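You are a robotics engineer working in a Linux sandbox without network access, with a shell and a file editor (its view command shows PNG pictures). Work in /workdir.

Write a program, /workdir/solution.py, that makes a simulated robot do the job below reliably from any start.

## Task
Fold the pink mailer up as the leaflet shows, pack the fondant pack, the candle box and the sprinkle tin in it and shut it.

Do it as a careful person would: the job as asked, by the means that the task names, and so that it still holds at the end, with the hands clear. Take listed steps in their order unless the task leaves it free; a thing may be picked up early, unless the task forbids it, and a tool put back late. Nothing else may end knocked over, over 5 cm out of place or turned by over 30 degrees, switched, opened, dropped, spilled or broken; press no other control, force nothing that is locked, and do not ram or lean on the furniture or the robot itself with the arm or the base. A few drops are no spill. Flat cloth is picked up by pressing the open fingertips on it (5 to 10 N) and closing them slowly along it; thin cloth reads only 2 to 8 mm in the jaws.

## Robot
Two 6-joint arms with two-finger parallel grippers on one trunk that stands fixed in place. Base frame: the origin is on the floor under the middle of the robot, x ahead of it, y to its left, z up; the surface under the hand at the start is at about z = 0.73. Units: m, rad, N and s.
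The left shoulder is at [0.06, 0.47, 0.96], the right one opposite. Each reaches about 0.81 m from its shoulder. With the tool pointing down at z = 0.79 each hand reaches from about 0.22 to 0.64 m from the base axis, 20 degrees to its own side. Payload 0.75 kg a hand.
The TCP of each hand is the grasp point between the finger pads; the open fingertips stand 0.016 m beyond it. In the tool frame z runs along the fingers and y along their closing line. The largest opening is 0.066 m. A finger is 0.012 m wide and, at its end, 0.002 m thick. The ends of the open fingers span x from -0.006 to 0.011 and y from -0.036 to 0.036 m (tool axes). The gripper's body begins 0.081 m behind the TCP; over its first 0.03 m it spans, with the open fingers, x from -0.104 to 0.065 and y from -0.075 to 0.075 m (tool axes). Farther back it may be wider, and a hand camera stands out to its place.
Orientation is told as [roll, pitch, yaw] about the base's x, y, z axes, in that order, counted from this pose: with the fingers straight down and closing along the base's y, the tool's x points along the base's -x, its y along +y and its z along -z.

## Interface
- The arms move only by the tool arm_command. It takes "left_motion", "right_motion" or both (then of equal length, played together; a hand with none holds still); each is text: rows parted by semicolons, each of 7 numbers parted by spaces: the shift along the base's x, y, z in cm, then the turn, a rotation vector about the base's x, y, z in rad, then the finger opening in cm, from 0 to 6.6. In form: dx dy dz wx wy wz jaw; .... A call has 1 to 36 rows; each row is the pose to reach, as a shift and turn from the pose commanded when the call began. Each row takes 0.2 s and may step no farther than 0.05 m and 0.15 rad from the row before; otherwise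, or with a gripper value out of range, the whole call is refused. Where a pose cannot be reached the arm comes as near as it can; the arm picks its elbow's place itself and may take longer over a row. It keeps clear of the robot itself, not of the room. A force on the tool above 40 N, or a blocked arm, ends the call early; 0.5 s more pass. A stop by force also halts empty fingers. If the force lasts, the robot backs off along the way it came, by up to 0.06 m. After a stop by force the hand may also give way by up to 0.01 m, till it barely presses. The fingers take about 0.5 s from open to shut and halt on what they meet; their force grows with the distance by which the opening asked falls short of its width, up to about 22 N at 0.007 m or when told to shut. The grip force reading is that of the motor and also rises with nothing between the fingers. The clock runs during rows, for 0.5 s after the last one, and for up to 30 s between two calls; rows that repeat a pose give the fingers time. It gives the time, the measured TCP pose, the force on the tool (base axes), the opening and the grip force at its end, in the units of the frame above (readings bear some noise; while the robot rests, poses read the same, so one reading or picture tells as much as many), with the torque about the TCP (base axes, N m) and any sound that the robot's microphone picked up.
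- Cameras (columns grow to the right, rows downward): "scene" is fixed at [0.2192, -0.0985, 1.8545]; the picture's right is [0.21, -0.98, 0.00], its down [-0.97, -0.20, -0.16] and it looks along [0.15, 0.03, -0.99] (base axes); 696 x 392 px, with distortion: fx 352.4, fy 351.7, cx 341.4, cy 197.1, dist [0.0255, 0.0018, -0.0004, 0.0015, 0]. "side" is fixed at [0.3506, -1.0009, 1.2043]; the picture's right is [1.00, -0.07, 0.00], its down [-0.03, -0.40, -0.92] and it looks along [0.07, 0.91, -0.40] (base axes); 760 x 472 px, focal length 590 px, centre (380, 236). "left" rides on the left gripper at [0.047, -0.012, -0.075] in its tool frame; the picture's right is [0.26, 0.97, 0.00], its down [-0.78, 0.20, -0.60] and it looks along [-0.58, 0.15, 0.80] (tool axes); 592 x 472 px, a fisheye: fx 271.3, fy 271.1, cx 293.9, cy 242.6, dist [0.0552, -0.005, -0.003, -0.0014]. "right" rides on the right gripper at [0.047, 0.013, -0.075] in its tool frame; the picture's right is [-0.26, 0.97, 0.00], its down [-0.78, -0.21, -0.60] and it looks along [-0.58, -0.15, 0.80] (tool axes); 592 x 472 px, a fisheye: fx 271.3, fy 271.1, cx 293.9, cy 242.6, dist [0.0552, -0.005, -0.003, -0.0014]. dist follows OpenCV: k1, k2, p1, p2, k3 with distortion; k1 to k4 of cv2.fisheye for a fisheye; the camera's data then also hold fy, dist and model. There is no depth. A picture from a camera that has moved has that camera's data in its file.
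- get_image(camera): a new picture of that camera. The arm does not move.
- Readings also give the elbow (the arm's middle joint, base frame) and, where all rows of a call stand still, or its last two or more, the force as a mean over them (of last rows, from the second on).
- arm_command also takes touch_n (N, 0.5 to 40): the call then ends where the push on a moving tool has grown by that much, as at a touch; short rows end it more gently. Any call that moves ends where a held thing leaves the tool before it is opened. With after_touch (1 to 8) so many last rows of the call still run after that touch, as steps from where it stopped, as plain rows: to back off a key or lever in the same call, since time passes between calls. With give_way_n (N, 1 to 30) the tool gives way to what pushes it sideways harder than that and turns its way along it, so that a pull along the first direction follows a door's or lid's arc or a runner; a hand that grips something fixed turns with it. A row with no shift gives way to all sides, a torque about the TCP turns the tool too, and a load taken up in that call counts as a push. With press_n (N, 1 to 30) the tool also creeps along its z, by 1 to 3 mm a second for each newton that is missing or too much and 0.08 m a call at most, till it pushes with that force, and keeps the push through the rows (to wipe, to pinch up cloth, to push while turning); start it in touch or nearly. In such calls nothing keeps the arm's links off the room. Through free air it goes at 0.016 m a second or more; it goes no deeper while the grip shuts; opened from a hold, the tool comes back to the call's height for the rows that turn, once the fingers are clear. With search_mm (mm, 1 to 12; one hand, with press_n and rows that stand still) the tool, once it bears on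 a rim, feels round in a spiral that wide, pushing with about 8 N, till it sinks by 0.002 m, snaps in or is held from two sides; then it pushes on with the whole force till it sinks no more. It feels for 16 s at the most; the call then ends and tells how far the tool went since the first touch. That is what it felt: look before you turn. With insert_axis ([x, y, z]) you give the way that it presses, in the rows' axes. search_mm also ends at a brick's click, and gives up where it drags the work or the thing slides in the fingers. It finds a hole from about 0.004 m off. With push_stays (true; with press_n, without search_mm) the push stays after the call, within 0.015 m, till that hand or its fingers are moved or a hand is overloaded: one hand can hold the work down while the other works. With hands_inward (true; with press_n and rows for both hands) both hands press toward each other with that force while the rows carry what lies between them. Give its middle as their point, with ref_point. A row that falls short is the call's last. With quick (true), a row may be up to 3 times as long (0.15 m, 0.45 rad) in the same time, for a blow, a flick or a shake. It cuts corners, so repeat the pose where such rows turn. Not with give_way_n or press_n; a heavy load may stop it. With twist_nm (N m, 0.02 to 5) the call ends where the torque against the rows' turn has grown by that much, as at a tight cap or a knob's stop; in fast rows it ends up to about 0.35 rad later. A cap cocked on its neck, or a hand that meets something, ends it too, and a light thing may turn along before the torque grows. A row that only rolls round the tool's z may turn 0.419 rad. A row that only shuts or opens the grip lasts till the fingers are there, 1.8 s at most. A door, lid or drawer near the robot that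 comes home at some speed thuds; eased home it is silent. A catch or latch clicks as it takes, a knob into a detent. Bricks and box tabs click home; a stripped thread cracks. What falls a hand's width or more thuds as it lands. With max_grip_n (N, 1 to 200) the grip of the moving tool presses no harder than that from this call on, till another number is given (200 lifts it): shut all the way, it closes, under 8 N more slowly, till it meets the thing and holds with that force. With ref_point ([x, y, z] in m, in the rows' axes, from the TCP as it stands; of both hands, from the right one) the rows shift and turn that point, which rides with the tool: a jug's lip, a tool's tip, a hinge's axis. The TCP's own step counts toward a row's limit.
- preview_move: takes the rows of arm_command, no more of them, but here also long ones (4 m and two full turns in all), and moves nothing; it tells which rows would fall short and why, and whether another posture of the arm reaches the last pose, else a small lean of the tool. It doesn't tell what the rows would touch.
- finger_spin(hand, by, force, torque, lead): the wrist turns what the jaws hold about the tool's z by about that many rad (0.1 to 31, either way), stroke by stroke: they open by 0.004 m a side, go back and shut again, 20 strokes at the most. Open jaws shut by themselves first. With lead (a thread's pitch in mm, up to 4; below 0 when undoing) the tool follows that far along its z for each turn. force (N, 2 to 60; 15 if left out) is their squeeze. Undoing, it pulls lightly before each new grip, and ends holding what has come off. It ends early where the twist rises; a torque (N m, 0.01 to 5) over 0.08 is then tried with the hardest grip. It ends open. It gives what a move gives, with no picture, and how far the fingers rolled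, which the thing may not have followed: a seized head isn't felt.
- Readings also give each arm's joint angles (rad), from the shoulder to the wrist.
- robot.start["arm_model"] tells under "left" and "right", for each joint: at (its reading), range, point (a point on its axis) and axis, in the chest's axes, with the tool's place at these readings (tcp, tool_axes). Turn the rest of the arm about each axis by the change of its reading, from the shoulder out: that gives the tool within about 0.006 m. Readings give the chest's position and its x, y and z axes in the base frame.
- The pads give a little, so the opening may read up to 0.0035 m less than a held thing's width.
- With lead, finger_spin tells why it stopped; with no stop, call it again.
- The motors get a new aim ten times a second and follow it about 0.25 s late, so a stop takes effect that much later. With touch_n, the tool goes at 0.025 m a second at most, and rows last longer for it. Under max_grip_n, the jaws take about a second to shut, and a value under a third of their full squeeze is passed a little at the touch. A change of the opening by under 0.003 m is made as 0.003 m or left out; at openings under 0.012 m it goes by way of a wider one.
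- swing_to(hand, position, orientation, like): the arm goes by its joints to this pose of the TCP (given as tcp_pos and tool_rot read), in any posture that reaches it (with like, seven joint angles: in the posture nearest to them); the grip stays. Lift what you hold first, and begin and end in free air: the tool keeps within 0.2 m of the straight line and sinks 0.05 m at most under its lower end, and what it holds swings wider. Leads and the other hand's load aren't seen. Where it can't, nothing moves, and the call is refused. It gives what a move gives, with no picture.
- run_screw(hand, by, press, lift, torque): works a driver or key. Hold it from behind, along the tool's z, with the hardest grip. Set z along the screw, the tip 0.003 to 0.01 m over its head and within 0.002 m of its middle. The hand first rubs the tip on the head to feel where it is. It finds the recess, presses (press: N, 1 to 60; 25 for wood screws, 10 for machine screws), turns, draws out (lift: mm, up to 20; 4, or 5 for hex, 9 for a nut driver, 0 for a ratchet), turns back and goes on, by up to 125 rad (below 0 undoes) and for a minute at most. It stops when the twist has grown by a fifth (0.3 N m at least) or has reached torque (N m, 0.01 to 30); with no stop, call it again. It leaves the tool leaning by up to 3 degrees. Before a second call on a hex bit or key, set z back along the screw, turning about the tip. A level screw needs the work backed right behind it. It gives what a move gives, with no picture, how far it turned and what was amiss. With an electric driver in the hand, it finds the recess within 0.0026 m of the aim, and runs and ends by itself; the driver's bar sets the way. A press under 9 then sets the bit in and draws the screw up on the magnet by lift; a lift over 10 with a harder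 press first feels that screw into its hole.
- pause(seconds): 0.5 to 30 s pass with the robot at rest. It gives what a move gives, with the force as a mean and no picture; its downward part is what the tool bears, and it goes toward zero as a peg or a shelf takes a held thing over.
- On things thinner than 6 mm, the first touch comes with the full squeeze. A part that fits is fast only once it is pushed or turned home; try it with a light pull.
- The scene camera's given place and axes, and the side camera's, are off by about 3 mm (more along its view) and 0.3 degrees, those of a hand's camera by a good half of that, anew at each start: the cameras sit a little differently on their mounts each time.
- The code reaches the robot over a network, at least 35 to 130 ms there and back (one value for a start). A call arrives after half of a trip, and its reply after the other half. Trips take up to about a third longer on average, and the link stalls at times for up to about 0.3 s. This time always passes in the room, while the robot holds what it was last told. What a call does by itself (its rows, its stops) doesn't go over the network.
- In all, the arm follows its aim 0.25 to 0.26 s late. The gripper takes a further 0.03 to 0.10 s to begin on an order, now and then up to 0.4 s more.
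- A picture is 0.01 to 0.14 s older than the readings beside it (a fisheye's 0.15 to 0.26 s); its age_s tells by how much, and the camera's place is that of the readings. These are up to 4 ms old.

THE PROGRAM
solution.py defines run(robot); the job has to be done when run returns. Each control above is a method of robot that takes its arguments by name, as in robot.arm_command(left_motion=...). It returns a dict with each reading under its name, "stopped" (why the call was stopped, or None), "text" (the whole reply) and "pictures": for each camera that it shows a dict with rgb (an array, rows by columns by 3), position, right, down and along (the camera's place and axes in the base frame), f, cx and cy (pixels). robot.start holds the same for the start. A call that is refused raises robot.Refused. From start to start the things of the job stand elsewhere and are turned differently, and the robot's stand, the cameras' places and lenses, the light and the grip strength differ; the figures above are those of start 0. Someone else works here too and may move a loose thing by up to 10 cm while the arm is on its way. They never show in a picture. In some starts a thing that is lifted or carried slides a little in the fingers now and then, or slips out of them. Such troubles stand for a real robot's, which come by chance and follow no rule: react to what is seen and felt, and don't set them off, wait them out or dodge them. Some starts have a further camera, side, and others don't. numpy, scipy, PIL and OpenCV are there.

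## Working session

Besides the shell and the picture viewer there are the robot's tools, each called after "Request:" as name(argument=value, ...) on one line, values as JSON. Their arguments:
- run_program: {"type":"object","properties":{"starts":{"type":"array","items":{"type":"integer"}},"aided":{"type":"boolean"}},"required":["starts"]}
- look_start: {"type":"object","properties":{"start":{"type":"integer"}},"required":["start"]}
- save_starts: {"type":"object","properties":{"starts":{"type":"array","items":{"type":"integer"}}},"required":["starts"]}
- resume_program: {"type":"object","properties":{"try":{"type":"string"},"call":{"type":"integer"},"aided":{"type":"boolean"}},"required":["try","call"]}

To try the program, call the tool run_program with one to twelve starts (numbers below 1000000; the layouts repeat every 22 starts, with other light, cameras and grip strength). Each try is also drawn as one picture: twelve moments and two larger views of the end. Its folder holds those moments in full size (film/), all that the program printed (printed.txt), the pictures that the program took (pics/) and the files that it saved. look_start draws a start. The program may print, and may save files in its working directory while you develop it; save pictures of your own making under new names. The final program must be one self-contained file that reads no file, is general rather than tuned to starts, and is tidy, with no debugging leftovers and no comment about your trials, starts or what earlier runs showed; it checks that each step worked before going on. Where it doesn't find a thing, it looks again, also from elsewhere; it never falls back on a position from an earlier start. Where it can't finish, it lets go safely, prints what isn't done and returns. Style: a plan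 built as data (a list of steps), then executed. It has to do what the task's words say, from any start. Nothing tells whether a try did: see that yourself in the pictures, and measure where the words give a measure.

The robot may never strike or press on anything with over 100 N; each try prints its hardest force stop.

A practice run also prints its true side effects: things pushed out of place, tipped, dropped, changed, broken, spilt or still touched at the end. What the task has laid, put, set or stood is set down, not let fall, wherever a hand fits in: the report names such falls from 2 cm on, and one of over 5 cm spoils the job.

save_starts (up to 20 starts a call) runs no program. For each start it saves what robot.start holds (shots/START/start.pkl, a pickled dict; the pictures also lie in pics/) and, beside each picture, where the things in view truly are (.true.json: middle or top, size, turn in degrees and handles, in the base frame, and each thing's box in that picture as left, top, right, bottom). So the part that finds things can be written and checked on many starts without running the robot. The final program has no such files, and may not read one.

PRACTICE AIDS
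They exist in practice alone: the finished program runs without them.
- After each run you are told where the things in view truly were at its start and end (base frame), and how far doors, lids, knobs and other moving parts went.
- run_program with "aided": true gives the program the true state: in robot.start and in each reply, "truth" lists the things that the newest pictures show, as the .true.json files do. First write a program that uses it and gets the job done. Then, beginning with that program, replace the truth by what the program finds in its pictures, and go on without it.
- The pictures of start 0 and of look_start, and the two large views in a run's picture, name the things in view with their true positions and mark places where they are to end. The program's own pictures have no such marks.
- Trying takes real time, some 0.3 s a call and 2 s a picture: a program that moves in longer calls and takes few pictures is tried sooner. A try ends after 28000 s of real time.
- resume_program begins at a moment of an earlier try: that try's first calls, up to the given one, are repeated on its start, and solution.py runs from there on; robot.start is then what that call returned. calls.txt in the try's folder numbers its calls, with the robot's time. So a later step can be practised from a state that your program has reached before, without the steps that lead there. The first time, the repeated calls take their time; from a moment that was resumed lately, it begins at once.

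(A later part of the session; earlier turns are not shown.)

Request:
run_program(starts=[0,1,2,3,4,5,7,9,13,16,19,21], aided=true)

```text
start 0: the program ran to its end; ended at 1481 s after 699 calls; force stops 3, the hardest at 48 N; side effects: kit box lid is still touched; kit box left dust is still touched; kit box left roll is still touched; picture: runs/057_start0/film.png
truly, at the start (base frame, m): pink mailer middle [0.299, -0.285, 0.731], turned -95.0 degrees; fondant pack middle [0.292, 0.153, 0.746], turned 178.0 degrees; pink mailer inside top [0.303, -0.286, 0.733], turned -95.0 degrees; candle box middle [0.297, 0.063, 0.746], turned -173.0 degrees; sprinkle tin middle [0.287, 0.243, 0.746], turned -177.0 degrees; pink mailer back wall middle [0.395, -0.293, 0.731], turned to -0.0 degrees (shut 90.0, open 0.0); pink mailer left inner wall middle [0.317, -0.077, 0.731], turned to 0.0 degrees (shut 90.0, open 0.0); goods board middle [0.292, 0.153, 0.734], turned -177.0 degrees; pink mailer right back ear middle [0.383, -0.409, 0.731], turned to 0.0 degrees (shut 90.0, open 0.0); pink mailer lid middle [0.488, -0.301, 0.731], turned to -0.0 degrees (shut 90.0, open 0.0); pink mailer left wall top middle [0.314, -0.116, 0.731], turned to 0.0 degrees (shut 90.0, open 0.0); pink mailer right lid wing middle [0.479, -0.41, 0.731], turned to 0.0 degrees (shut 90.0, open 0.0); pink mailer right outer wall middle [0.288, -0.415, 0.731], turned to -0.0 degrees (shut 90.0, open 0.0); pink mailer left back ear middle [0.403, -0.177, 0.731], turned to 0.0 degrees (shut 90.0, open 0.0); pink mailer left outer wall middle [0.31, -0.156, 0.731], turned to -0.0 degrees (shut 90.0, open 0.0); pink mailer right wall top middle [0.285, -0.455, 0.731],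 turned to 0.0 degrees (shut 90.0, open 0.0)
truly, at the end (base frame, m): pink mailer middle [0.325, -0.174, 0.731], turned -102.0 degrees; fondant pack middle [0.333, -0.208, 0.741], turned -13.0 degrees; pink mailer inside top [0.329, -0.174, 0.733], turned -102.0 degrees; candle box middle [0.34, -0.145, 0.741], turned -13.0 degrees; sprinkle tin middle [0.341, -0.183, 0.758], turned -65.0 degrees; pink mailer left wall top middle [0.345, -0.085, 0.804], turned to 94.8 degrees (shut 90.0, open 0.0); pink mailer left lid wing middle [0.337, -0.116, 0.812], turned to 149.8 degrees (shut 90.0, open 0.0); pink mailer tuck flap middle [0.274, -0.162, 0.812], turned to 104.1 degrees (shut 90.0, open 0.0); pink mailer left outer wall middle [0.345, -0.082, 0.768], turned to 89.6 degrees (shut 90.0, open 0.0); pink mailer left front ear middle [0.312, -0.078, 0.767], turned to 89.5 degrees (shut 90.0, open 0.0); pink mailer lid middle [0.329, -0.174, 0.825], turned to 69.0 degrees (shut 90.0, open 0.0); pink mailer right lid wing middle [0.303, -0.25, 0.799], turned to 95.4 degrees (shut 90.0, open 0.0); pink mailer front wall middle [0.267, -0.161, 0.768], turned to 89.5 degrees (shut 90.0, open 0.0); pink mailer right wall top middle [0.306, -0.262, 0.804], turned to 94.4 degrees (shut 90.0, open 0.0); pink mailer right front ear middle [0.274, -0.254, 0.767], turned to 89.5 degrees (shut 90.0, open 0.0); pink mailer right inner wall middle [0.306, -0.258, 0.768], turned to 85.0 degrees (shut 90.0, open 0.0)
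truly, parts that move: pink mailer back wall turns from 90 (shut) to 0 (open) degrees: -0 at the start, -0 to 137.8 on the way, 90.5 at the end; pink mailer left inner wall turns from 90 (shut) to 0 (open) degrees: 0 at the start, 0 to 110 on the way, 84.8 at the end; pink mailer right back ear turns from 90 (shut) to 0 (open) degrees: 0 at the start, -1 to 154.3 on the way, 89.5 at the end; pink mailer lid turns from 90 (shut) to 0 (open) degrees: -0 at the start, -3.2 to 69 on the way, 69 at the end; pink mailer left wall top turns from 90 (shut) to 0 (open) degrees: 0 at the start, -0.3 to 98.1 on the way, 94.8 at the end; pink mailer right lid wing turns from 90 (shut) to 0 (open) degrees: 0 at the start, -1.5 to 160.9 on the way, 95.4 at the end; pink mailer right outer wall turns from 90 (shut) to 0 (open) degrees: -0 at the start, -0 to 90.4 on the way, 89.7 at the end; pink mailer left back ear turns from 90 (shut) to 0 (open) degrees: 0 at the start, -4.7 to 153.4 on the way, 89.5 at the end
lift the front wall: the card is not bent far enough
lift the front wall: the card is not bent far enough
lift the front wall: the card is not bent far enough
roll the left wall over: the left wall sprang open again
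pack the candle box: the candle box has been moved
shut the lid: the right arm stopped short (stopped in row 19 (right hand): the force on the tool passed its limit at 47 N (the readings are from after the stop); the commanded pose is now the measured one)
shut the lid: the right arm stopped short (stopped in row 16 (right hand): the force on the tool passed its limit at 48 N (the readings are from after the stop); the commanded pose is now the measured one)

start 1: the program ran to its end; ended at 1674 s after 782 calls; force stops 4, the hardest at 52 N; side effects: kit box lid is still touched; kit box left dust is still touched; kit box left roll is still touched; picture: runs/057_start1/film.png
truly, at the start (base frame, m): pink mailer middle [0.335, -0.217, 0.731], turned -118.0 degrees; fondant pack middle [0.411, 0.199, 0.746], turned 54.0 degrees; pink mailer inside top [0.339, -0.219, 0.733], turned -118.0 degrees; candle box middle [0.333, 0.244, 0.746], turned 63.0 degrees; sprinkle tin middle [0.488, 0.153, 0.746], turned 59.0 degrees; pink mailer left front ear middle [0.306, -0.07, 0.731], turned to -0.0 degrees (shut 90.0, open 0.0); pink mailer left outer wall middle [0.395, -0.102, 0.731], turned to -0.0 degrees (shut 90.0, open 0.0); goods board middle [0.411, 0.199, 0.734], turned 59.0 degrees; pink mailer front wall middle [0.251, -0.173, 0.731], turned to 0.0 degrees (shut 90.0, open 0.0); pink mailer left wall top middle [0.414, -0.066, 0.731], turned to 0.0 degrees (shut 90.0, open 0.0); pink mailer left inner wall middle [0.432, -0.032, 0.731], turned to 0.0 degrees (shut 90.0, open 0.0); pink mailer left back ear middle [0.472, -0.157, 0.731], turned to 0.0 degrees (shut 90.0, open 0.0); pink mailer back wall middle [0.42, -0.261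, 0.731], turned to -0.0 degrees (shut 90.0, open 0.0); pink mailer right front ear middle [0.198, -0.276, 0.731], turned to -0.0 degrees (shut 90.0, open 0.0); pink mailer right outer wall middle [0.275, -0.332, 0.731], turned to -0.0 degrees (shut 90.0, open 0.0); pink mailer right back ear middle [0.364, -0.364, 0.731], turned to 0.0 degrees (shut 90.0, open 0.0)
truly, at the end (base frame, m): pink mailer middle [0.33, -0.171, 0.731], turned -100.0 degrees; candle box middle [0.346, -0.143, 0.741], turned 170.0 degrees; pink mailer left wall top middle [0.345, -0.083, 0.804], turned to 94.3 degrees (shut 90.0, open 0.0); pink mailer left lid wing middle [0.342, -0.114, 0.813], turned to 150.6 degrees (shut 90.0, open 0.0); pink mailer tuck flap middle [0.279, -0.162, 0.814], turned to 102.8 degrees (shut 90.0, open 0.0); pink mailer left outer wall middle [0.346, -0.079, 0.768], turned to 90.1 degrees (shut 90.0, open 0.0); pink mailer left inner wall middle [0.345, -0.086, 0.768], turned to 85.2 degrees (shut 90.0, open 0.0); pink mailer left front ear middle [0.313, -0.077, 0.767], turned to 90.2 degrees (shut 90.0, open 0.0); pink mailer lid middle [0.336, -0.172, 0.826], turned to 69.5 degrees (shut 90.0, open 0.0); pink mailer right lid wing middle [0.312, -0.249, 0.8], turned to 94.3 degrees (shut 90.0, open 0.0); pink mailer front wall middle [0.271, -0.161, 0.768], turned to 89.5 degrees (shut 90.0, open 0.0); pink mailer right wall top middle [0.314, -0.26, 0.804], turned to 94.1 degrees (shut 90.0, open 0.0); pink mailer right front ear middle [0.281, -0.254, 0.767], turned to 89.5 degrees (shut 90.0, open 0.0); pink mailer right inner wall middle [0.314, -0.256, 0.768], turned to 85.3 degrees (shut 90.0, open 0.0); pink mailer right outer wall middle [0.313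, -0.263, 0.768], turned to 89.6 degrees (shut 90.0, open 0.0); pink mailer back wall middle [0.388, -0.182, 0.768], turned to 89.0 degrees (shut 90.0, open 0.0)
truly, parts that move: pink mailer left front ear turns from 90 (shut) to 0 (open) degrees: -0 at the start, -12.9 to 165.1 on the way, 90.2 at the end; pink mailer left outer wall turns from 90 (shut) to 0 (open) degrees: -0 at the start, -0.3 to 90.4 on the way, 90.1 at the end; pink mailer front wall turns from 90 (shut) to 0 (open) degrees: 0 at the start, 0 to 142.5 on the way, 89.5 at the end; pink mailer left wall top turns from 90 (shut) to 0 (open) degrees: 0 at the start, -0.3 to 99.2 on the way, 94.3 at the end; pink mailer left inner wall turns from 90 (shut) to 0 (open) degrees: 0 at the start, -0.1 to 109.6 on the way, 85.2 at the end; pink mailer left back ear turns from 90 (shut) to 0 (open) degrees: 0 at the start, -5.1 to 153.2 on the way, 89.5 at the end; pink mailer back wall turns from 90 (shut) to 0 (open) degrees: -0 at the start, -0 to 138.1 on the way, 89 at the end; pink mailer right front ear turns from 90 (shut) to 0 (open) degrees: -0 at the start, -12.9 to 157.1 on the way, 89.5 at the end
lift the front wall: the card is not bent far enough
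fold the left front ear in: the mailer is not where it was
pack the fondant pack: the left arm stopped short (stopped in row 6 (left hand): the held thing left the tool; the commanded pose is now the measured one)
shut the lid: the right arm stopped short (stopped in row 1 (right hand): the held thing left the tool; the commanded pose is now the measured one)
shut the lid: the right arm stopped short (stopped in row 14 (right hand): the force on the tool passed its limit at 45 N (the readings are from after the stop); the commanded pose is now the measured one)
shut the lid: the right arm stopped short (stopped in row 12 (right hand): the force on the tool passed its limit at 50 N (the readings are from after the stop); the commanded pose is now the measured one)
shut the lid: the right arm stopped short (stopped in row 13 (right hand): the force on the tool passed its limit at 44 N (the readings are from after the stop); the commanded pose is now the measured one)

start 2: the program ran to its end; ended at 1414 s after 699 calls; force stops 0; side effects: none; picture: runs/057_start2/film.png
truly, at the start (base frame, m): pink mailer middle [0.278, -0.087, 0.731], turned -104.0 degrees; fondant pack middle [0.436, 0.239, 0.746], turned -142.0 degrees; pink mailer inside top [0.282, -0.088, 0.733], turned -104.0 degrees; candle box middle [0.498, 0.173, 0.746], turned -133.0 degrees; sprinkle tin middle [0.375, 0.305, 0.746], turned -137.0 degrees; goods board middle [0.436, 0.239, 0.734], turned -137.0 degrees; pink mailer left back ear middle [0.399, 0.003, 0.731], turned to 0.0 degrees (shut 90.0, open 0.0); pink mailer back wall middle [0.371, -0.111, 0.731], turned to -0.0 degrees (shut 90.0, open 0.0); pink mailer left outer wall middle [0.311, 0.039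, 0.731], turned to -0.0 degrees (shut 90.0, open 0.0); pink mailer left wall top middle [0.321, 0.078, 0.731], turned to 0.0 degrees (shut 90.0, open 0.0); pink mailer left lid wing middle [0.489, -0.028, 0.731], turned to 0.0 degrees (shut 90.0, open 0.0); pink mailer lid middle [0.462, -0.134, 0.731], turned to -0.0 degrees (shut 90.0, open 0.0); pink mailer left inner wall middle [0.33, 0.116, 0.731], turned to 0.0 degrees (shut 90.0, open 0.0); pink mailer left front ear middle [0.216, 0.049, 0.731], turned to -0.0 degrees (shut 90.0, open 0.0); pink mailer front wall middle [0.186, -0.063, 0.731], turned to 0.0 degrees (shut 90.0, open 0.0); pink mailer right back ear middle [0.341, -0.223, 0.731], turned to 0.0 degrees (shut 90.0, open 0.0)
truly, at the end (base frame, m): goods board middle [0.438, 0.237, 0.734], turned -137.0 degrees; pink mailer right wall top middle [0.331, -0.264, 0.804], turned to 94.2 degrees (shut 90.0, open 0.0); pink mailer right outer wall middle [0.331, -0.267, 0.768], turned to 89.7 degrees (shut 90.0, open 0.0); pink mailer right inner wall middle [0.332, -0.26, 0.768], turned to 85.3 degrees (shut 90.0, open 0.0); pink mailer right lid wing middle [0.334, -0.252, 0.775], turned to 96.7 degrees (shut 90.0, open 0.0); pink mailer left wall top middle [0.352, -0.084, 0.805], turned to 80.5 degrees (shut 90.0, open 0.0); pink mailer lid middle [0.342, -0.174, 0.802], turned to 91.0 degrees (shut 90.0, open 0.0); pink mailer left outer wall middle [0.353, -0.081, 0.768], turned to 89.7 degrees (shut 90.0, open 0.0); pink mailer left inner wall middle [0.352, -0.088, 0.77], turned to 98.8 degrees (shut 90.0, open 0.0); pink mailer left lid wing middle [0.352, -0.096, 0.775], turned to 96.3 degrees (shut 90.0, open 0.0); pink mailer tuck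 flap middle [0.286, -0.167, 0.767], turned to 88.6 degrees (shut 90.0, open 0.0); pink mailer front wall middle [0.283, -0.167, 0.768], turned to 89.3 degrees (shut 90.0, open 0.0); pink mailer back wall middle [0.4, -0.181, 0.768], turned to 91.0 degrees (shut 90.0, open 0.0)
truly, parts that move: pink mailer left back ear turns from 90 (shut) to 0 (open) degrees: 0 at the start, -5.4 to 152.7 on the way, 90.1 at the end; pink mailer back wall turns from 90 (shut) to 0 (open) degrees: -0 at the start, -0 to 138.3 on the way, 91 at the end; pink mailer left outer wall turns from 90 (shut) to 0 (open) degrees: -0 at the start, -0.2 to 90.5 on the way, 89.7 at the end; pink mailer left wall top turns from 90 (shut) to 0 (open) degrees: 0 at the start, -0.6 to 98 on the way, 80.5 at the end; pink mailer left lid wing turns from 90 (shut) to 0 (open) degrees: 0 at the start, -12.6 to 162.2 on the way, 96.3 at the end; pink mailer lid turns from 90 (shut) to 0 (open) degrees: -0 at the start, -3.9 to 91.3 on the way, 91 at the end; pink mailer left inner wall turns from 90 (shut) to 0 (open) degrees: 0 at the start, -0.6 to 109.4 on the way, 98.8 at the end; pink mailer left front ear turns from 90 (shut) to 0 (open) degrees: -0 at the start, -11.3 to 164.7 on the way, 90.2 at the end
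lift the front wall: the card is not bent far enough
lift the left edge: the card is not bent far enough
lift the left edge: the card is not bent far enough
lift the left edge: the mailer is not where it was

start 3: the program ran to its end; ended at 1166 s after 577 calls; force stops 0; side effects: none; picture: runs/057_start3/film.png
truly, at the start (base frame, m): pink mailer middle [0.361, -0.303, 0.731], turned -83.0 degrees; fondant pack middle [0.397, 0.067, 0.746], turned -99.0 degrees; pink mailer inside top [0.364, -0.303, 0.733], turned -83.0 degrees; candle box middle [0.486, 0.06, 0.746], turned -90.0 degrees; sprinkle tin middle [0.307, 0.074, 0.746], turned -94.0 degrees; pink mailer right outer wall middle [0.377, -0.432, 0.731], turned to -0.0 degrees (shut 90.0, open 0.0); pink mailer front wall middle [0.266, -0.316, 0.731], turned to 0.0 degrees (shut 90.0, open 0.0); pink mailer right front ear middle [0.282, -0.431, 0.731], turned to -0.0 degrees (shut 90.0, open 0.0); pink mailer back wall middle [0.455, -0.291, 0.731], turned to -0.0 degrees (shut 90.0, open 0.0); pink mailer right back ear middle [0.469, -0.407, 0.731], turned to 0.0 degrees (shut 90.0, open 0.0); pink mailer right wall top middle [0.382, -0.472, 0.731], turned to 0.0 degrees (shut 90.0, open 0.0); pink mailer right inner wall middle [0.387, -0.511, 0.731], turned to 0.0 degrees (shut 90.0, open 0.0); pink mailer left outer wall middle [0.344, -0.174, 0.731], turned to -0.0 degrees (shut 90.0, open 0.0); pink mailer left front ear middle [0.252, -0.2, 0.731], turned to -0.0 degrees (shut 90.0, open 0.0); pink mailer left back ear middle [0.439, -0.176, 0.731], turned to 0.0 degrees (shut 90.0, open 0.0); pink mailer right lid wing middle [0.562, -0.388, 0.731], turned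 to 0.0 degrees (shut 90.0, open 0.0)
truly, at the end (base frame, m): pink mailer right wall top middle [0.318, -0.273, 0.804], turned to 94.3 degrees (shut 90.0, open 0.0); goods board middle [0.397, 0.067, 0.734], turned -94.0 degrees; pink mailer right outer wall middle [0.318, -0.276, 0.768], turned to 89.7 degrees (shut 90.0, open 0.0); pink mailer right inner wall middle [0.319, -0.269, 0.768], turned to 85.1 degrees (shut 90.0, open 0.0); pink mailer right lid wing middle [0.321, -0.261, 0.775], turned to 97.8 degrees (shut 90.0, open 0.0); pink mailer left wall top middle [0.339, -0.094, 0.805], turned to 82.5 degrees (shut 90.0, open 0.0); pink mailer lid middle [0.329, -0.183, 0.802], turned to 91.0 degrees (shut 90.0, open 0.0); pink mailer left outer wall middle [0.34, -0.09, 0.768], turned to 89.7 degrees (shut 90.0, open 0.0); pink mailer left inner wall middle [0.339, -0.097, 0.769], turned to 96.8 degrees (shut 90.0, open 0.0); pink mailer tuck flap middle [0.273, -0.176, 0.767], turned to 88.6 degrees (shut 90.0, open 0.0); pink mailer front wall middle [0.27, -0.176, 0.768], turned to 89.3 degrees (shut 90.0, open 0.0); pink mailer back wall middle [0.387, -0.19, 0.768], turned to 91.0 degrees (shut 90.0, open 0.0)
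truly, parts that move: pink mailer right outer wall turns from 90 (shut) to 0 (open) degrees: -0 at the start, -0 to 90.4 on the way, 89.7 at the end; pink mailer front wall turns from 90 (shut) to 0 (open) degrees: 0 at the start, 0 to 143.4 on the way, 89.3 at the end; pink mailer right front ear turns from 90 (shut) to 0 (open) degrees: -0 at the start, -14.6 to 161.3 on the way, 89.5 at the end; pink mailer back wall turns from 90 (shut) to 0 (open) degrees: -0 at the start, -0 to 138.6 on the way, 91 at the end; pink mailer right back ear turns from 90 (shut) to 0 (open) degrees: 0 at the start, -0.8 to 155.7 on the way, 89.5 at the end; pink mailer right wall top turns from 90 (shut) to 0 (open) degrees: 0 at the start, -1.2 to 95 on the way, 94.3 at the end; pink mailer right inner wall turns from 90 (shut) to 0 (open) degrees: 0 at the start, 0 to 110.9 on the way, 85.1 at the end; pink mailer left outer wall turns from 90 (shut) to 0 (open) degrees: -0 at the start, -0.5 to 90.4 on the way, 89.7 at the end
lift the front wall: the card is not bent far enough

start 4: the program ran to its end; ended at 1252 s after 603 calls; force stops 0; side effects: none; picture: runs/057_start4/film.png
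truly, at the start (base frame, m): pink mailer middle [0.371, -0.265, 0.731], turned -89.0 degrees; fondant pack middle [0.588, 0.151, 0.746], turned 8.0 degrees; pink mailer inside top [0.375, -0.265, 0.733], turned -89.0 degrees; candle box middle [0.568, 0.239, 0.746], turned 17.0 degrees; sprinkle tin middle [0.609, 0.063, 0.746], turned 13.0 degrees; pink mailer back wall middle [0.467, -0.263, 0.731], turned to 0.0 degrees (shut 90.0, open 0.0); pink mailer left outer wall middle [0.369, -0.135, 0.731], turned to -0.0 degrees (shut 90.0, open 0.0); pink mailer left back ear middle [0.463, -0.147, 0.731], turned to 0.0 degrees (shut 90.0, open 0.0); pink mailer left wall top middle [0.368, -0.095, 0.731], turned to 0.0 degrees (shut 90.0, open 0.0); pink mailer front wall middle [0.276, -0.267, 0.731], turned to -0.0 degrees (shut 90.0, open 0.0); pink mailer left front ear middle [0.275, -0.151, 0.731], turned to -0.0 degrees (shut 90.0, open 0.0); pink mailer left inner wall middle [0.367, -0.056, 0.731], turned to 0.0 degrees (shut 90.0, open 0.0); pink mailer lid middle [0.561, -0.261, 0.731], turned to 0.0 degrees (shut 90.0, open 0.0); pink mailer left lid wing middle [0.558, -0.152, 0.731], turned to 0.0 degrees (shut 90.0, open 0.0); pink mailer right back ear middle [0.468, -0.379, 0.731], turned to 0.0 degrees (shut 90.0, open 0.0); pink mailer right outer wall middle [0.374, -0.395, 0.731], turned to 0.0 degrees (shut 90.0, open 0.0)
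truly, at the end (base frame, m): pink mailer right wall top middle [0.321, -0.268, 0.804], turned to 94.7 degrees (shut 90.0, open 0.0); pink mailer right outer wall middle [0.321, -0.271, 0.768], turned to 89.7 degrees (shut 90.0, open 0.0); pink mailer right inner wall middle [0.321, -0.264, 0.768], turned to 84.7 degrees (shut 90.0, open 0.0); pink mailer right lid wing middle [0.324, -0.256, 0.775], turned to 97.3 degrees (shut 90.0, open 0.0); pink mailer left wall top middle [0.343, -0.089, 0.805], turned to 81.3 degrees (shut 90.0, open 0.0); pink mailer lid middle [0.332, -0.178, 0.802], turned to 91.1 degrees (shut 90.0, open 0.0); pink mailer left outer wall middle [0.343, -0.086, 0.768], turned to 89.7 degrees (shut 90.0, open 0.0); pink mailer left inner wall middle [0.343, -0.093, 0.77], turned to 98.1 degrees (shut 90.0, open 0.0); pink mailer left lid wing middle [0.343, -0.1, 0.775], turned to 95.8 degrees (shut 90.0, open 0.0); pink mailer tuck flap middle [0.276, -0.171, 0.767], turned to 88.6 degrees (shut 90.0, open 0.0); pink mailer front wall middle [0.273, -0.171, 0.768], turned to 89.3 degrees (shut 90.0, open 0.0); pink mailer back wall middle [0.39, -0.185, 0.768], turned to 91.0 degrees (shut 90.0, open 0.0); goods board middle [0.591, 0.149, 0.734], turned 13.0 degrees
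truly, parts that move: pink mailer back wall turns from 90 (shut) to 0 (open) degrees: 0 at the start, 0 to 137.7 on the way, 91 at the end; pink mailer left outer wall turns from 90 (shut) to 0 (open) degrees: -0 at the start, -0.3 to 90.4 on the way, 89.7 at the end; pink mailer left back ear turns from 90 (shut) to 0 (open) degrees: 0 at the start, -4.5 to 154.4 on the way, 90 at the end; pink mailer left wall top turns from 90 (shut) to 0 (open) degrees: 0 at the start, -0.3 to 99.2 on the way, 81.3 at the end; pink mailer front wall turns from 90 (shut) to 0 (open) degrees: -0 at the start, -0 to 144 on the way, 89.3 at the end; pink mailer left front ear turns from 90 (shut) to 0 (open) degrees: -0 at the start, -16.6 to 164.5 on the way, 90.1 at the end; pink mailer left inner wall turns from 90 (shut) to 0 (open) degrees: 0 at the start, 0 to 110.1 on the way, 98.1 at the end; pink mailer lid turns from 90 (shut) to 0 (open) degrees: 0 at the start, -3.5 to 91.3 on the way, 91.1 at the end
lift the back wall: the card is not bent far enough
lift the front wall: the card is not bent far enough
pack the candle box: the candle box has been moved

start 5: the program ran to its end; ended at 1230 s after 594 calls; force stops 0; side effects: none; picture: runs/057_start5/film.png
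truly, at the start (base frame, m): pink mailer middle [0.372, -0.189, 0.731], turned -105.0 degrees; fondant pack middle [0.503, 0.256, 0.746], turned -27.0 degrees; pink mailer inside top [0.376, -0.19, 0.733], turned -105.0 degrees; candle box middle [0.537, 0.339, 0.746], turned -18.0 degrees; sprinkle tin middle [0.469, 0.173, 0.746], turned -22.0 degrees; pink mailer left front ear middle [0.31, -0.052, 0.731], turned to -0.0 degrees (shut 90.0, open 0.0); pink mailer front wall middle [0.28, -0.164, 0.731], turned to 0.0 degrees (shut 90.0, open 0.0); pink mailer left outer wall middle [0.405, -0.063, 0.731], turned to -0.0 degrees (shut 90.0, open 0.0); pink mailer left wall top middle [0.415, -0.024, 0.731], turned to 0.0 degrees (shut 90.0, open 0.0); pink mailer left inner wall middle [0.425, 0.014, 0.731], turned to 0.0 degrees (shut 90.0, open 0.0); pink mailer left back ear middle [0.493, -0.1, 0.731], turned to 0.0 degrees (shut 90.0, open 0.0); pink mailer back wall middle [0.465, -0.213, 0.731], turned to -0.0 degrees (shut 90.0, open 0.0); pink mailer right front ear middle [0.251, -0.277, 0.731], turned to -0.0 degrees (shut 90.0, open 0.0); pink mailer right outer wall middle [0.339, -0.314, 0.731], turned to -0.0 degrees (shut 90.0, open 0.0); pink mailer right back ear middle [0.434, -0.325, 0.731], turned to 0.0 degrees (shut 90.0, open 0.0); pink mailer right wall top middle [0.329, -0.353, 0.731], turned to 0.0 degrees (shut 90.0, open 0.0)
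truly, at the end (base frame, m): pink mailer right wall top middle [0.322, -0.276, 0.804], turned to 94.7 degrees (shut 90.0, open 0.0); pink mailer right outer wall middle [0.322, -0.279, 0.768], turned to 89.7 degrees (shut 90.0, open 0.0); pink mailer right inner wall middle [0.323, -0.272, 0.768], turned to 84.7 degrees (shut 90.0, open 0.0); pink mailer right lid wing middle [0.325, -0.265, 0.775], turned to 96.9 degrees (shut 90.0, open 0.0); goods board middle [0.504, 0.256, 0.734], turned -22.0 degrees; pink mailer lid middle [0.332, -0.186, 0.802], turned to 91.0 degrees (shut 90.0, open 0.0); pink mailer left wall top middle [0.342, -0.097, 0.805], turned to 81.4 degrees (shut 90.0, open 0.0); pink mailer tuck flap middle [0.276, -0.18, 0.767], turned to 88.6 degrees (shut 90.0, open 0.0); pink mailer front wall middle [0.273, -0.18, 0.768], turned to 89.3 degrees (shut 90.0, open 0.0); pink mailer left outer wall middle [0.342, -0.093, 0.768], turned to 89.7 degrees (shut 90.0, open 0.0); pink mailer left inner wall middle [0.341, -0.101, 0.77], turned to 98.0 degrees (shut 90.0, open 0.0); pink mailer left lid wing middle [0.342, -0.107, 0.775], turned to 94.4 degrees (shut 90.0, open 0.0); pink mailer back wall middle [0.39, -0.193, 0.768], turned to 91.0 degrees (shut 90.0, open 0.0)
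truly, parts that move: pink mailer left front ear turns from 90 (shut) to 0 (open) degrees: -0 at the start, -12.8 to 164.9 on the way, 90.1 at the end; pink mailer front wall turns from 90 (shut) to 0 (open) degrees: 0 at the start, 0 to 142.5 on the way, 89.3 at the end; pink mailer left outer wall turns from 90 (shut) to 0 (open) degrees: -0 at the start, -0.2 to 90.4 on the way, 89.7 at the end; pink mailer left wall top turns from 90 (shut) to 0 (open) degrees: 0 at the start, -0.3 to 93.6 on the way, 81.4 at the end; pink mailer left inner wall turns from 90 (shut) to 0 (open) degrees: 0 at the start, 0 to 110.6 on the way, 98 at the end; pink mailer left back ear turns from 90 (shut) to 0 (open) degrees: 0 at the start, -5.1 to 153.1 on the way, 90.1 at the end; pink mailer back wall turns from 90 (shut) to 0 (open) degrees: -0 at the start, -0 to 138.1 on the way, 91 at the end; pink mailer right front ear turns from 90 (shut) to 0 (open) degrees: -0 at the start, -12.8 to 157.5 on the way, 89.5 at the end
lift the front wall: the card is not bent far enough

start 7: the program ran to its end; ended at 1027 s after 528 calls; force stops 0; side effects: none; picture: runs/057_start7/film.png
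truly, at the start (base frame, m): pink mailer middle [0.306, -0.347, 0.731], turned -146.0 degrees; fondant pack middle [0.413, 0.142, 0.746], turned -50.0 degrees; pink mailer inside top [0.308, -0.351, 0.733], turned -146.0 degrees; candle box middle [0.477, 0.206, 0.746], turned -41.0 degrees; sprinkle tin middle [0.35, 0.078, 0.746], turned -45.0 degrees; goods board middle [0.413, 0.142, 0.734], turned -45.0 degrees; pink mailer left outer wall middle [0.414, -0.274, 0.731], turned to -0.0 degrees (shut 90.0, open 0.0); pink mailer back wall middle [0.36, -0.426, 0.731], turned to -0.0 degrees (shut 90.0, open 0.0); pink mailer left back ear middle [0.455, -0.36, 0.731], turned to 0.0 degrees (shut 90.0, open 0.0); pink mailer left wall top middle [0.447, -0.252, 0.731], turned to 0.0 degrees (shut 90.0, open 0.0); pink mailer front wall middle [0.253, -0.269, 0.731], turned to 0.0 degrees (shut 90.0, open 0.0); pink mailer left front ear middle [0.349, -0.204, 0.731], turned to -0.0 degrees (shut 90.0, open 0.0); pink mailer left inner wall middle [0.479, -0.23, 0.731], turned to 0.0 degrees (shut 90.0, open 0.0); pink mailer right outer wall middle [0.199, -0.421, 0.731], turned to -0.0 degrees (shut 90.0, open 0.0); pink mailer left lid wing middle [0.503, -0.442, 0.731], turned to 0.0 degrees (shut 90.0, open 0.0); pink mailer lid middle [0.413, -0.504, 0.731], turned to -0.0 degrees (shut 90.0, open 0.0)
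truly, at the end (base frame, m): pink mailer middle [0.394, -0.274, 0.731], turned -54.0 degrees; fondant pack middle [0.413, 0.142, 0.746], turned -50.0 degrees; pink mailer inside top [0.398, -0.272, 0.733], turned -54.0 degrees; candle box middle [0.477, 0.206, 0.746], turned -41.0 degrees; sprinkle tin middle [0.35, 0.078, 0.746], turned -45.0 degrees; pink mailer right front ear middle [0.42, -0.367, 0.767], turned to 90.0 degrees (shut 90.0, open 0.0); goods board middle [0.413, 0.142, 0.734], turned -45.0 degrees; pink mailer right wall top middle [0.447, -0.347, 0.805], turned to 84.5 degrees (shut 90.0, open 0.0); pink mailer front wall middle [0.346, -0.31, 0.768], turned to 88.2 degrees (shut 90.0, open 0.0); pink mailer right inner wall middle [0.445, -0.344, 0.769], turned to 94.9 degrees (shut 90.0, open 0.0); pink mailer right outer wall middle [0.449, -0.35, 0.768], turned to 89.7 degrees (shut 90.0, open 0.0); pink mailer right lid wing middle [0.506, -0.328, 0.862], turned to 0.0 degrees (shut 90.0, open 0.0); pink mailer tuck flap middle [0.441, -0.24, 0.952], turned to 0.8 degrees (shut 90.0, open 0.0); pink mailer right back ear middle [0.474, -0.328, 0.767], turned to 90.0 degrees (shut 90.0, open 0.0); pink mailer lid middle [0.442, -0.239, 0.862], turned to 0.4 degrees (shut 90.0, open 0.0); pink mailer left front ear middle [0.277, -0.216, 0.767], turned to -0.9 degrees (shut 90.0, open 0.0)
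truly, parts that move: pink mailer left outer wall turns from 90 (shut) to 0 (open) degrees: -0 at the start, -0.2 to 0.5 on the way, 0.3 at the end; pink mailer back wall turns from 90 (shut) to 0 (open) degrees: -0 at the start, -0 to 138.4 on the way, 89.8 at the end; pink mailer left back ear turns from 90 (shut) to 0 (open) degrees: 0 at the start, -5.7 to 5.7 on the way, -0.8 at the end; pink mailer left wall top turns from 90 (shut) to 0 (open) degrees: 0 at the start, -0.3 to 0.3 on the way, 0.3 at the end; pink mailer front wall turns from 90 (shut) to 0 (open) degrees: 0 at the start, 0 to 142.2 on the way, 88.2 at the end; pink mailer left front ear turns from 90 (shut) to 0 (open) degrees: -0 at the start, -12.1 to 0.3 on the way, -0.9 at the end; pink mailer left inner wall turns from 90 (shut) to 0 (open) degrees: 0 at the start, 0 to 0.4 on the way, -0 at the end; pink mailer right outer wall turns from 90 (shut) to 0 (open) degrees: -0 at the start, -0 to 90.5 on the way, 89.7 at the end
roll the right wall over: the tabs of the right wall did not click home
roll the right wall over: the tabs of the right wall did not click home
roll the right wall over: the tabs of the right wall did not click home
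roll the right wall over: the tabs of the right wall did not click home
roll the right wall over: the tabs of the right wall did not click home
roll the right wall over: the tabs of the right wall did not click home
roll the right wall over: the tabs of the right wall did not click home

start 9: the program ran to its end; ended at 1201 s after 582 calls; force stops 0; side effects: none; picture: runs/057_start9/film.png
truly, at the start (base frame, m): pink mailer middle [0.438, -0.268, 0.731], turned -119.0 degrees; fondant pack middle [0.464, 0.159, 0.746], turned -160.0 degrees; pink mailer inside top [0.442, -0.27, 0.733], turned -119.0 degrees; candle box middle [0.503, 0.078, 0.746], turned -151.0 degrees; sprinkle tin middle [0.426, 0.24, 0.746], turned -155.0 degrees; goods board middle [0.464, 0.159, 0.734], turned -155.0 degrees; pink mailer front wall middle [0.355, -0.222, 0.731], turned to 0.0 degrees (shut 90.0, open 0.0); pink mailer left front ear middle [0.412, -0.121, 0.731], turned to -0.0 degrees (shut 90.0, open 0.0); pink mailer left inner wall middle [0.54, -0.085, 0.731], turned to 0.0 degrees (shut 90.0, open 0.0); pink mailer right front ear middle [0.299, -0.324, 0.731], turned to -0.0 degrees (shut 90.0, open 0.0); pink mailer left wall top middle [0.521, -0.12, 0.731], turned to 0.0 degrees (shut 90.0, open 0.0); pink mailer left outer wall middle [0.501, -0.154, 0.731], turned to -0.0 degrees (shut 90.0, open 0.0); pink mailer right outer wall middle [0.375, -0.382, 0.731], turned to -0.0 degrees (shut 90.0, open 0.0); pink mailer back wall middle [0.522, -0.315, 0.731], turned to -0.0 degrees (shut 90.0, open 0.0); pink mailer left back ear middle [0.577, -0.212, 0.731], turned to 0.0 degrees (shut 90.0, open 0.0); pink mailer right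 wall top middle [0.355, -0.416, 0.731], turned to 0.0 degrees (shut 90.0, open 0.0)
truly, at the end (base frame, m): pink mailer right wall top middle [0.326, -0.264, 0.804], turned to 94.1 degrees (shut 90.0, open 0.0); goods board middle [0.465, 0.158, 0.734], turned -155.0 degrees; pink mailer right outer wall middle [0.325, -0.267, 0.768], turned to 89.6 degrees (shut 90.0, open 0.0); pink mailer right inner wall middle [0.326, -0.26, 0.768], turned to 85.4 degrees (shut 90.0, open 0.0); pink mailer right lid wing middle [0.328, -0.252, 0.777], turned to 97.4 degrees (shut 90.0, open 0.0); pink mailer left wall top middle [0.345, -0.084, 0.805], turned to 81.2 degrees (shut 90.0, open 0.0); pink mailer left outer wall middle [0.345, -0.081, 0.768], turned to 89.7 degrees (shut 90.0, open 0.0); pink mailer lid middle [0.336, -0.174, 0.804], turned to 89.8 degrees (shut 90.0, open 0.0); pink mailer left inner wall middle [0.345, -0.088, 0.77], turned to 98.2 degrees (shut 90.0, open 0.0); pink mailer left lid wing middle [0.345, -0.095, 0.776], turned to 94.1 degrees (shut 90.0, open 0.0); pink mailer tuck flap middle [0.279, -0.168, 0.77], turned to 89.9 degrees (shut 90.0, open 0.0); pink mailer front wall middle [0.276, -0.168, 0.768], turned to 89.3 degrees (shut 90.0, open 0.0); pink mailer back wall middle [0.393, -0.18, 0.768], turned to 91.0 degrees (shut 90.0, open 0.0)
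truly, parts that move: pink mailer front wall turns from 90 (shut) to 0 (open) degrees: 0 at the start, 0 to 143.7 on the way, 89.3 at the end; pink mailer left front ear turns from 90 (shut) to 0 (open) degrees: -0 at the start, -15.4 to 164.4 on the way, 90.1 at the end; pink mailer left inner wall turns from 90 (shut) to 0 (open) degrees: 0 at the start, 0 to 110.1 on the way, 98.2 at the end; pink mailer right front ear turns from 90 (shut) to 0 (open) degrees: -0 at the start, -15.4 to 156.8 on the way, 89.5 at the end; pink mailer left wall top turns from 90 (shut) to 0 (open) degrees: 0 at the start, -0.3 to 98 on the way, 81.2 at the end; pink mailer left outer wall turns from 90 (shut) to 0 (open) degrees: -0 at the start, -0.2 to 90.4 on the way, 89.7 at the end; pink mailer right outer wall turns from 90 (shut) to 0 (open) degrees: -0 at the start, -0.2 to 90.4 on the way, 89.6 at the end; pink mailer back wall turns from 90 (shut) to 0 (open) degrees: -0 at the start, -0 to 137.6 on the way, 91 at the end
lift the front wall: the card is not bent far enough

start 13: the program ran to its end; ended at 1615 s after 741 calls; force stops 5, the hardest at 48 N; side effects: kit box lid is still touched; kit box left dust is still touched; kit box left roll is still touched; picture: runs/057_start13/film.png
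truly, at the start (base frame, m): pink mailer middle [0.347, -0.303, 0.731], turned -79.0 degrees; fondant pack middle [0.486, 0.041, 0.746], turned -162.0 degrees; pink mailer inside top [0.351, -0.302, 0.733], turned -79.0 degrees; candle box middle [0.521, -0.042, 0.746], turned -153.0 degrees; sprinkle tin middle [0.451, 0.124, 0.746], turned -157.0 degrees; pink mailer right back ear middle [0.462, -0.398, 0.731], turned to 0.0 degrees (shut 90.0, open 0.0); pink mailer right outer wall middle [0.373, -0.43, 0.731], turned to -0.0 degrees (shut 90.0, open 0.0); pink mailer right wall top middle [0.38, -0.469, 0.731], turned to 0.0 degrees (shut 90.0, open 0.0); pink mailer back wall middle [0.441, -0.284, 0.731], turned to -0.0 degrees (shut 90.0, open 0.0); pink mailer right inner wall middle [0.388, -0.508, 0.731], turned to 0.0 degrees (shut 90.0, open 0.0); pink mailer right lid wing middle [0.554, -0.372, 0.731], turned to 0.0 degrees (shut 90.0, open 0.0); pink mailer left inner wall middle [0.305, -0.098, 0.731], turned to 0.0 degrees (shut 90.0, open 0.0); pink mailer right front ear middle [0.278, -0.436, 0.731], turned to -0.0 degrees (shut 90.0, open 0.0); pink mailer lid middle [0.533, -0.265, 0.731], turned to -0.0 degrees (shut 90.0, open 0.0); pink mailer left wall top middle [0.313, -0.136, 0.731], turned to 0.0 degrees (shut 90.0, open 0.0); pink mailer front wall middle [0.254, -0.322, 0.731], turned to 0.0 degrees (shut 90.0, open 0.0)
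truly, at the end (base frame, m): pink mailer middle [0.342, -0.167, 0.732], turned -99.0 degrees; candle box middle [0.361, -0.138, 0.742], turned 172.0 degrees; pink mailer left wall top middle [0.356, -0.078, 0.804], turned to 94.9 degrees (shut 90.0, open 0.0); pink mailer left lid wing middle [0.351, -0.092, 0.799], turned to 103.9 degrees (shut 90.0, open 0.0); pink mailer tuck flap middle [0.29, -0.159, 0.81], turned to 102.3 degrees (shut 90.0, open 0.0); pink mailer left outer wall middle [0.357, -0.075, 0.768], turned to 89.6 degrees (shut 90.0, open 0.0); pink mailer left inner wall middle [0.355, -0.082, 0.768], turned to 84.6 degrees (shut 90.0, open 0.0); pink mailer left front ear middle [0.324, -0.073, 0.767], turned to 89.5 degrees (shut 90.0, open 0.0); pink mailer lid middle [0.348, -0.168, 0.824], turned to 71.1 degrees (shut 90.0, open 0.0); pink mailer right lid wing middle [0.326, -0.245, 0.798], turned to 96.1 degrees (shut 90.0, open 0.0); pink mailer front wall middle [0.283, -0.158, 0.768], turned to 89.5 degrees (shut 90.0, open 0.0); pink mailer right wall top middle [0.328, -0.256, 0.804], turned to 93.8 degrees (shut 90.0, open 0.0); pink mailer right front ear middle [0.295, -0.251, 0.767], turned to 89.5 degrees (shut 90.0, open 0.0); pink mailer right inner wall middle [0.328, -0.252, 0.768], turned to 85.6 degrees (shut 90.0, open 0.0); pink mailer right outer wall middle [0.327, -0.259, 0.768], turned to 89.6 degrees (shut 90.0, open 0.0); pink mailer back wall middle [0.401, -0.176, 0.768], turned to 89.2 degrees (shut 90.0, open 0.0)
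truly, parts that move: pink mailer right back ear turns from 90 (shut) to 0 (open) degrees: 0 at the start, -0.8 to 154.1 on the way, 89.5 at the end; pink mailer right outer wall turns from 90 (shut) to 0 (open) degrees: -0 at the start, -0 to 90.4 on the way, 89.6 at the end; pink mailer right wall top turns from 90 (shut) to 0 (open) degrees: 0 at the start, -1.4 to 94.9 on the way, 93.8 at the end; pink mailer back wall turns from 90 (shut) to 0 (open) degrees: -0 at the start, -0 to 138.4 on the way, 89.2 at the end; pink mailer right inner wall turns from 90 (shut) to 0 (open) degrees: 0 at the start, 0 to 111 on the way, 85.6 at the end; pink mailer right lid wing turns from 90 (shut) to 0 (open) degrees: 0 at the start, -1.5 to 162.1 on the way, 96.1 at the end; pink mailer left inner wall turns from 90 (shut) to 0 (open) degrees: 0 at the start, 0 to 110.4 on the way, 84.6 at the end; pink mailer right front ear turns from 90 (shut) to 0 (open) degrees: -0 at the start, -11.1 to 158.7 on the way, 89.5 at the end
lift the front wall: the card is not bent far enough
pack the candle box: a finger came down on the candle box
shut the lid: the right arm stopped short (stopped in row 19 (right hand): the held thing left the tool; the commanded pose is now the measured one)
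shut the lid: the right arm stopped short (stopped in row 12 (right hand): the force on the tool passed its limit at 48 N (the readings are from after the stop); the commanded pose is now the measured one)
shut the lid: the right arm stopped short (stopped in row 13 (right hand): the force on the tool passed its limit at 46 N (the readings are from after the stop); the commanded pose is now the measured one)
shut the lid: the right arm stopped short (stopped in row 13 (right hand): the force on the tool passed its limit at 46 N (the readings are from after the stop); the commanded pose is now the measured one)
shut the lid: the right arm stopped short (stopped in row 13 (right hand): the force on the tool passed its limit at 47 N (the readings are from after the stop); the commanded pose is now the measured one)

start 16: the program ran to its end; ended at 443 s after 156 calls; force stops 0; side effects: none; picture: runs/057_start16/film.png
truly, at the start (base frame, m): pink mailer middle [0.35, -0.341, 0.731], turned -96.0 degrees; fondant pack middle [0.426, 0.08, 0.746], turned -63.0 degrees; pink mailer inside top [0.354, -0.342, 0.733], turned -96.0 degrees; candle box middle [0.503, 0.128, 0.746], turned -54.0 degrees; sprinkle tin middle [0.35, 0.033, 0.746], turned -58.0 degrees; pink mailer back wall middle [0.445, -0.352, 0.731], turned to -0.0 degrees (shut 90.0, open 0.0); pink mailer lid middle [0.538, -0.362, 0.731], turned to -0.0 degrees (shut 90.0, open 0.0); pink mailer right back ear middle [0.431, -0.467, 0.731], turned to 0.0 degrees (shut 90.0, open 0.0); pink mailer left back ear middle [0.456, -0.236, 0.731], turned to 0.0 degrees (shut 90.0, open 0.0); pink mailer right lid wing middle [0.526, -0.471, 0.731], turned to 0.0 degrees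 (shut 90.0, open 0.0); pink mailer left lid wing middle [0.55, -0.253, 0.731], turned to 0.0 degrees (shut 90.0, open 0.0); pink mailer right outer wall middle [0.336, -0.471, 0.731], turned to -0.0 degrees (shut 90.0, open 0.0); pink mailer left outer wall middle [0.364, -0.212, 0.731], turned to -0.0 degrees (shut 90.0, open 0.0); pink mailer tuck flap middle [0.628, -0.372, 0.731], turned to -0.0 degrees (shut 90.0, open 0.0); pink mailer right wall top middle [0.331, -0.51, 0.731], turned to 0.0 degrees (shut 90.0, open 0.0); pink mailer front wall middle [0.255, -0.331, 0.731], turned to 0.0 degrees (shut 90.0, open 0.0)
truly, at the end (base frame, m): pink mailer middle [0.341, -0.326, 0.732], turned -94.0 degrees; fondant pack middle [0.426, 0.08, 0.746], turned -63.0 degrees; pink mailer inside top [0.345, -0.326, 0.733], turned -94.0 degrees; candle box middle [0.503, 0.128, 0.746], turned -54.0 degrees; sprinkle tin middle [0.35, 0.033, 0.746], turned -58.0 degrees; pink mailer right wall top middle [0.328, -0.496, 0.732], turned to 0.0 degrees (shut 90.0, open 0.0); pink mailer right inner wall middle [0.325, -0.535, 0.732], turned to -0.0 degrees (shut 90.0, open 0.0); pink mailer right outer wall middle [0.331, -0.456, 0.732], turned to 0.0 degrees (shut 90.0, open 0.0); pink mailer right front ear middle [0.238, -0.435, 0.732], turned to 0.0 degrees (shut 90.0, open 0.0); pink mailer right back ear middle [0.426, -0.45, 0.732], turned to 0.0 degrees (shut 90.0, open 0.0); pink mailer front wall middle [0.247, -0.319, 0.732], turned to 0.0 degrees (shut 90.0, open 0.0); goods board middle [0.426, 0.08, 0.734], turned -58.0 degrees; pink mailer back wall middle [0.437, -0.334, 0.732], turned to -0.0 degrees (shut 90.0, open 0.0); pink mailer right lid wing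 middle [0.522, -0.45, 0.732], turned to 0.0 degrees (shut 90.0, open 0.0); pink mailer left front ear middle [0.257, -0.203, 0.732], turned to 0.0 degrees (shut 90.0, open 0.0); pink mailer lid middle [0.53, -0.341, 0.732], turned to 0.0 degrees (shut 90.0, open 0.0)
truly, parts that move: pink mailer back wall turns from 90 (shut) to 0 (open) degrees: -0 at the start, -0 to -0 on the way, -0 at the end; pink mailer lid turns from 90 (shut) to 0 (open) degrees: -0 at the start, -0 to -0 on the way, 0 at the end; pink mailer right back ear turns from 90 (shut) to 0 (open) degrees: 0 at the start, 0 to 0 on the way, 0 at the end; pink mailer left back ear turns from 90 (shut) to 0 (open) degrees: 0 at the start, 0 to 0 on the way, 0 at the end; pink mailer right lid wing turns from 90 (shut) to 0 (open) degrees: 0 at the start, 0 to 0 on the way, 0 at the end; pink mailer left lid wing turns from 90 (shut) to 0 (open) degrees: 0 at the start, 0 to 0 on the way, 0 at the end; pink mailer right outer wall turns from 90 (shut) to 0 (open) degrees: -0 at the start, -0 to -0 on the way, 0 at the end; pink mailer left outer wall turns from 90 (shut) to 0 (open) degrees: -0 at the start, -0 to -0 on the way, -0 at the end
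lift the back wall: the left arm stopped short (out of reach)
lift the back wall: the left arm stopped short (out of reach)
lift the back wall: the left arm stopped short (out of reach)
lift the back wall: the left arm stopped short (out of reach)
lift the back wall: the left arm stopped short (out of reach)
lift the back wall: the left arm stopped short (out of reach)
lift the back wall: the left arm stopped short (out of reach)

start 19: the program ran to its end; ended at 1522 s after 697 calls; force stops 0; side effects: none; picture: runs/057_start19/film.png
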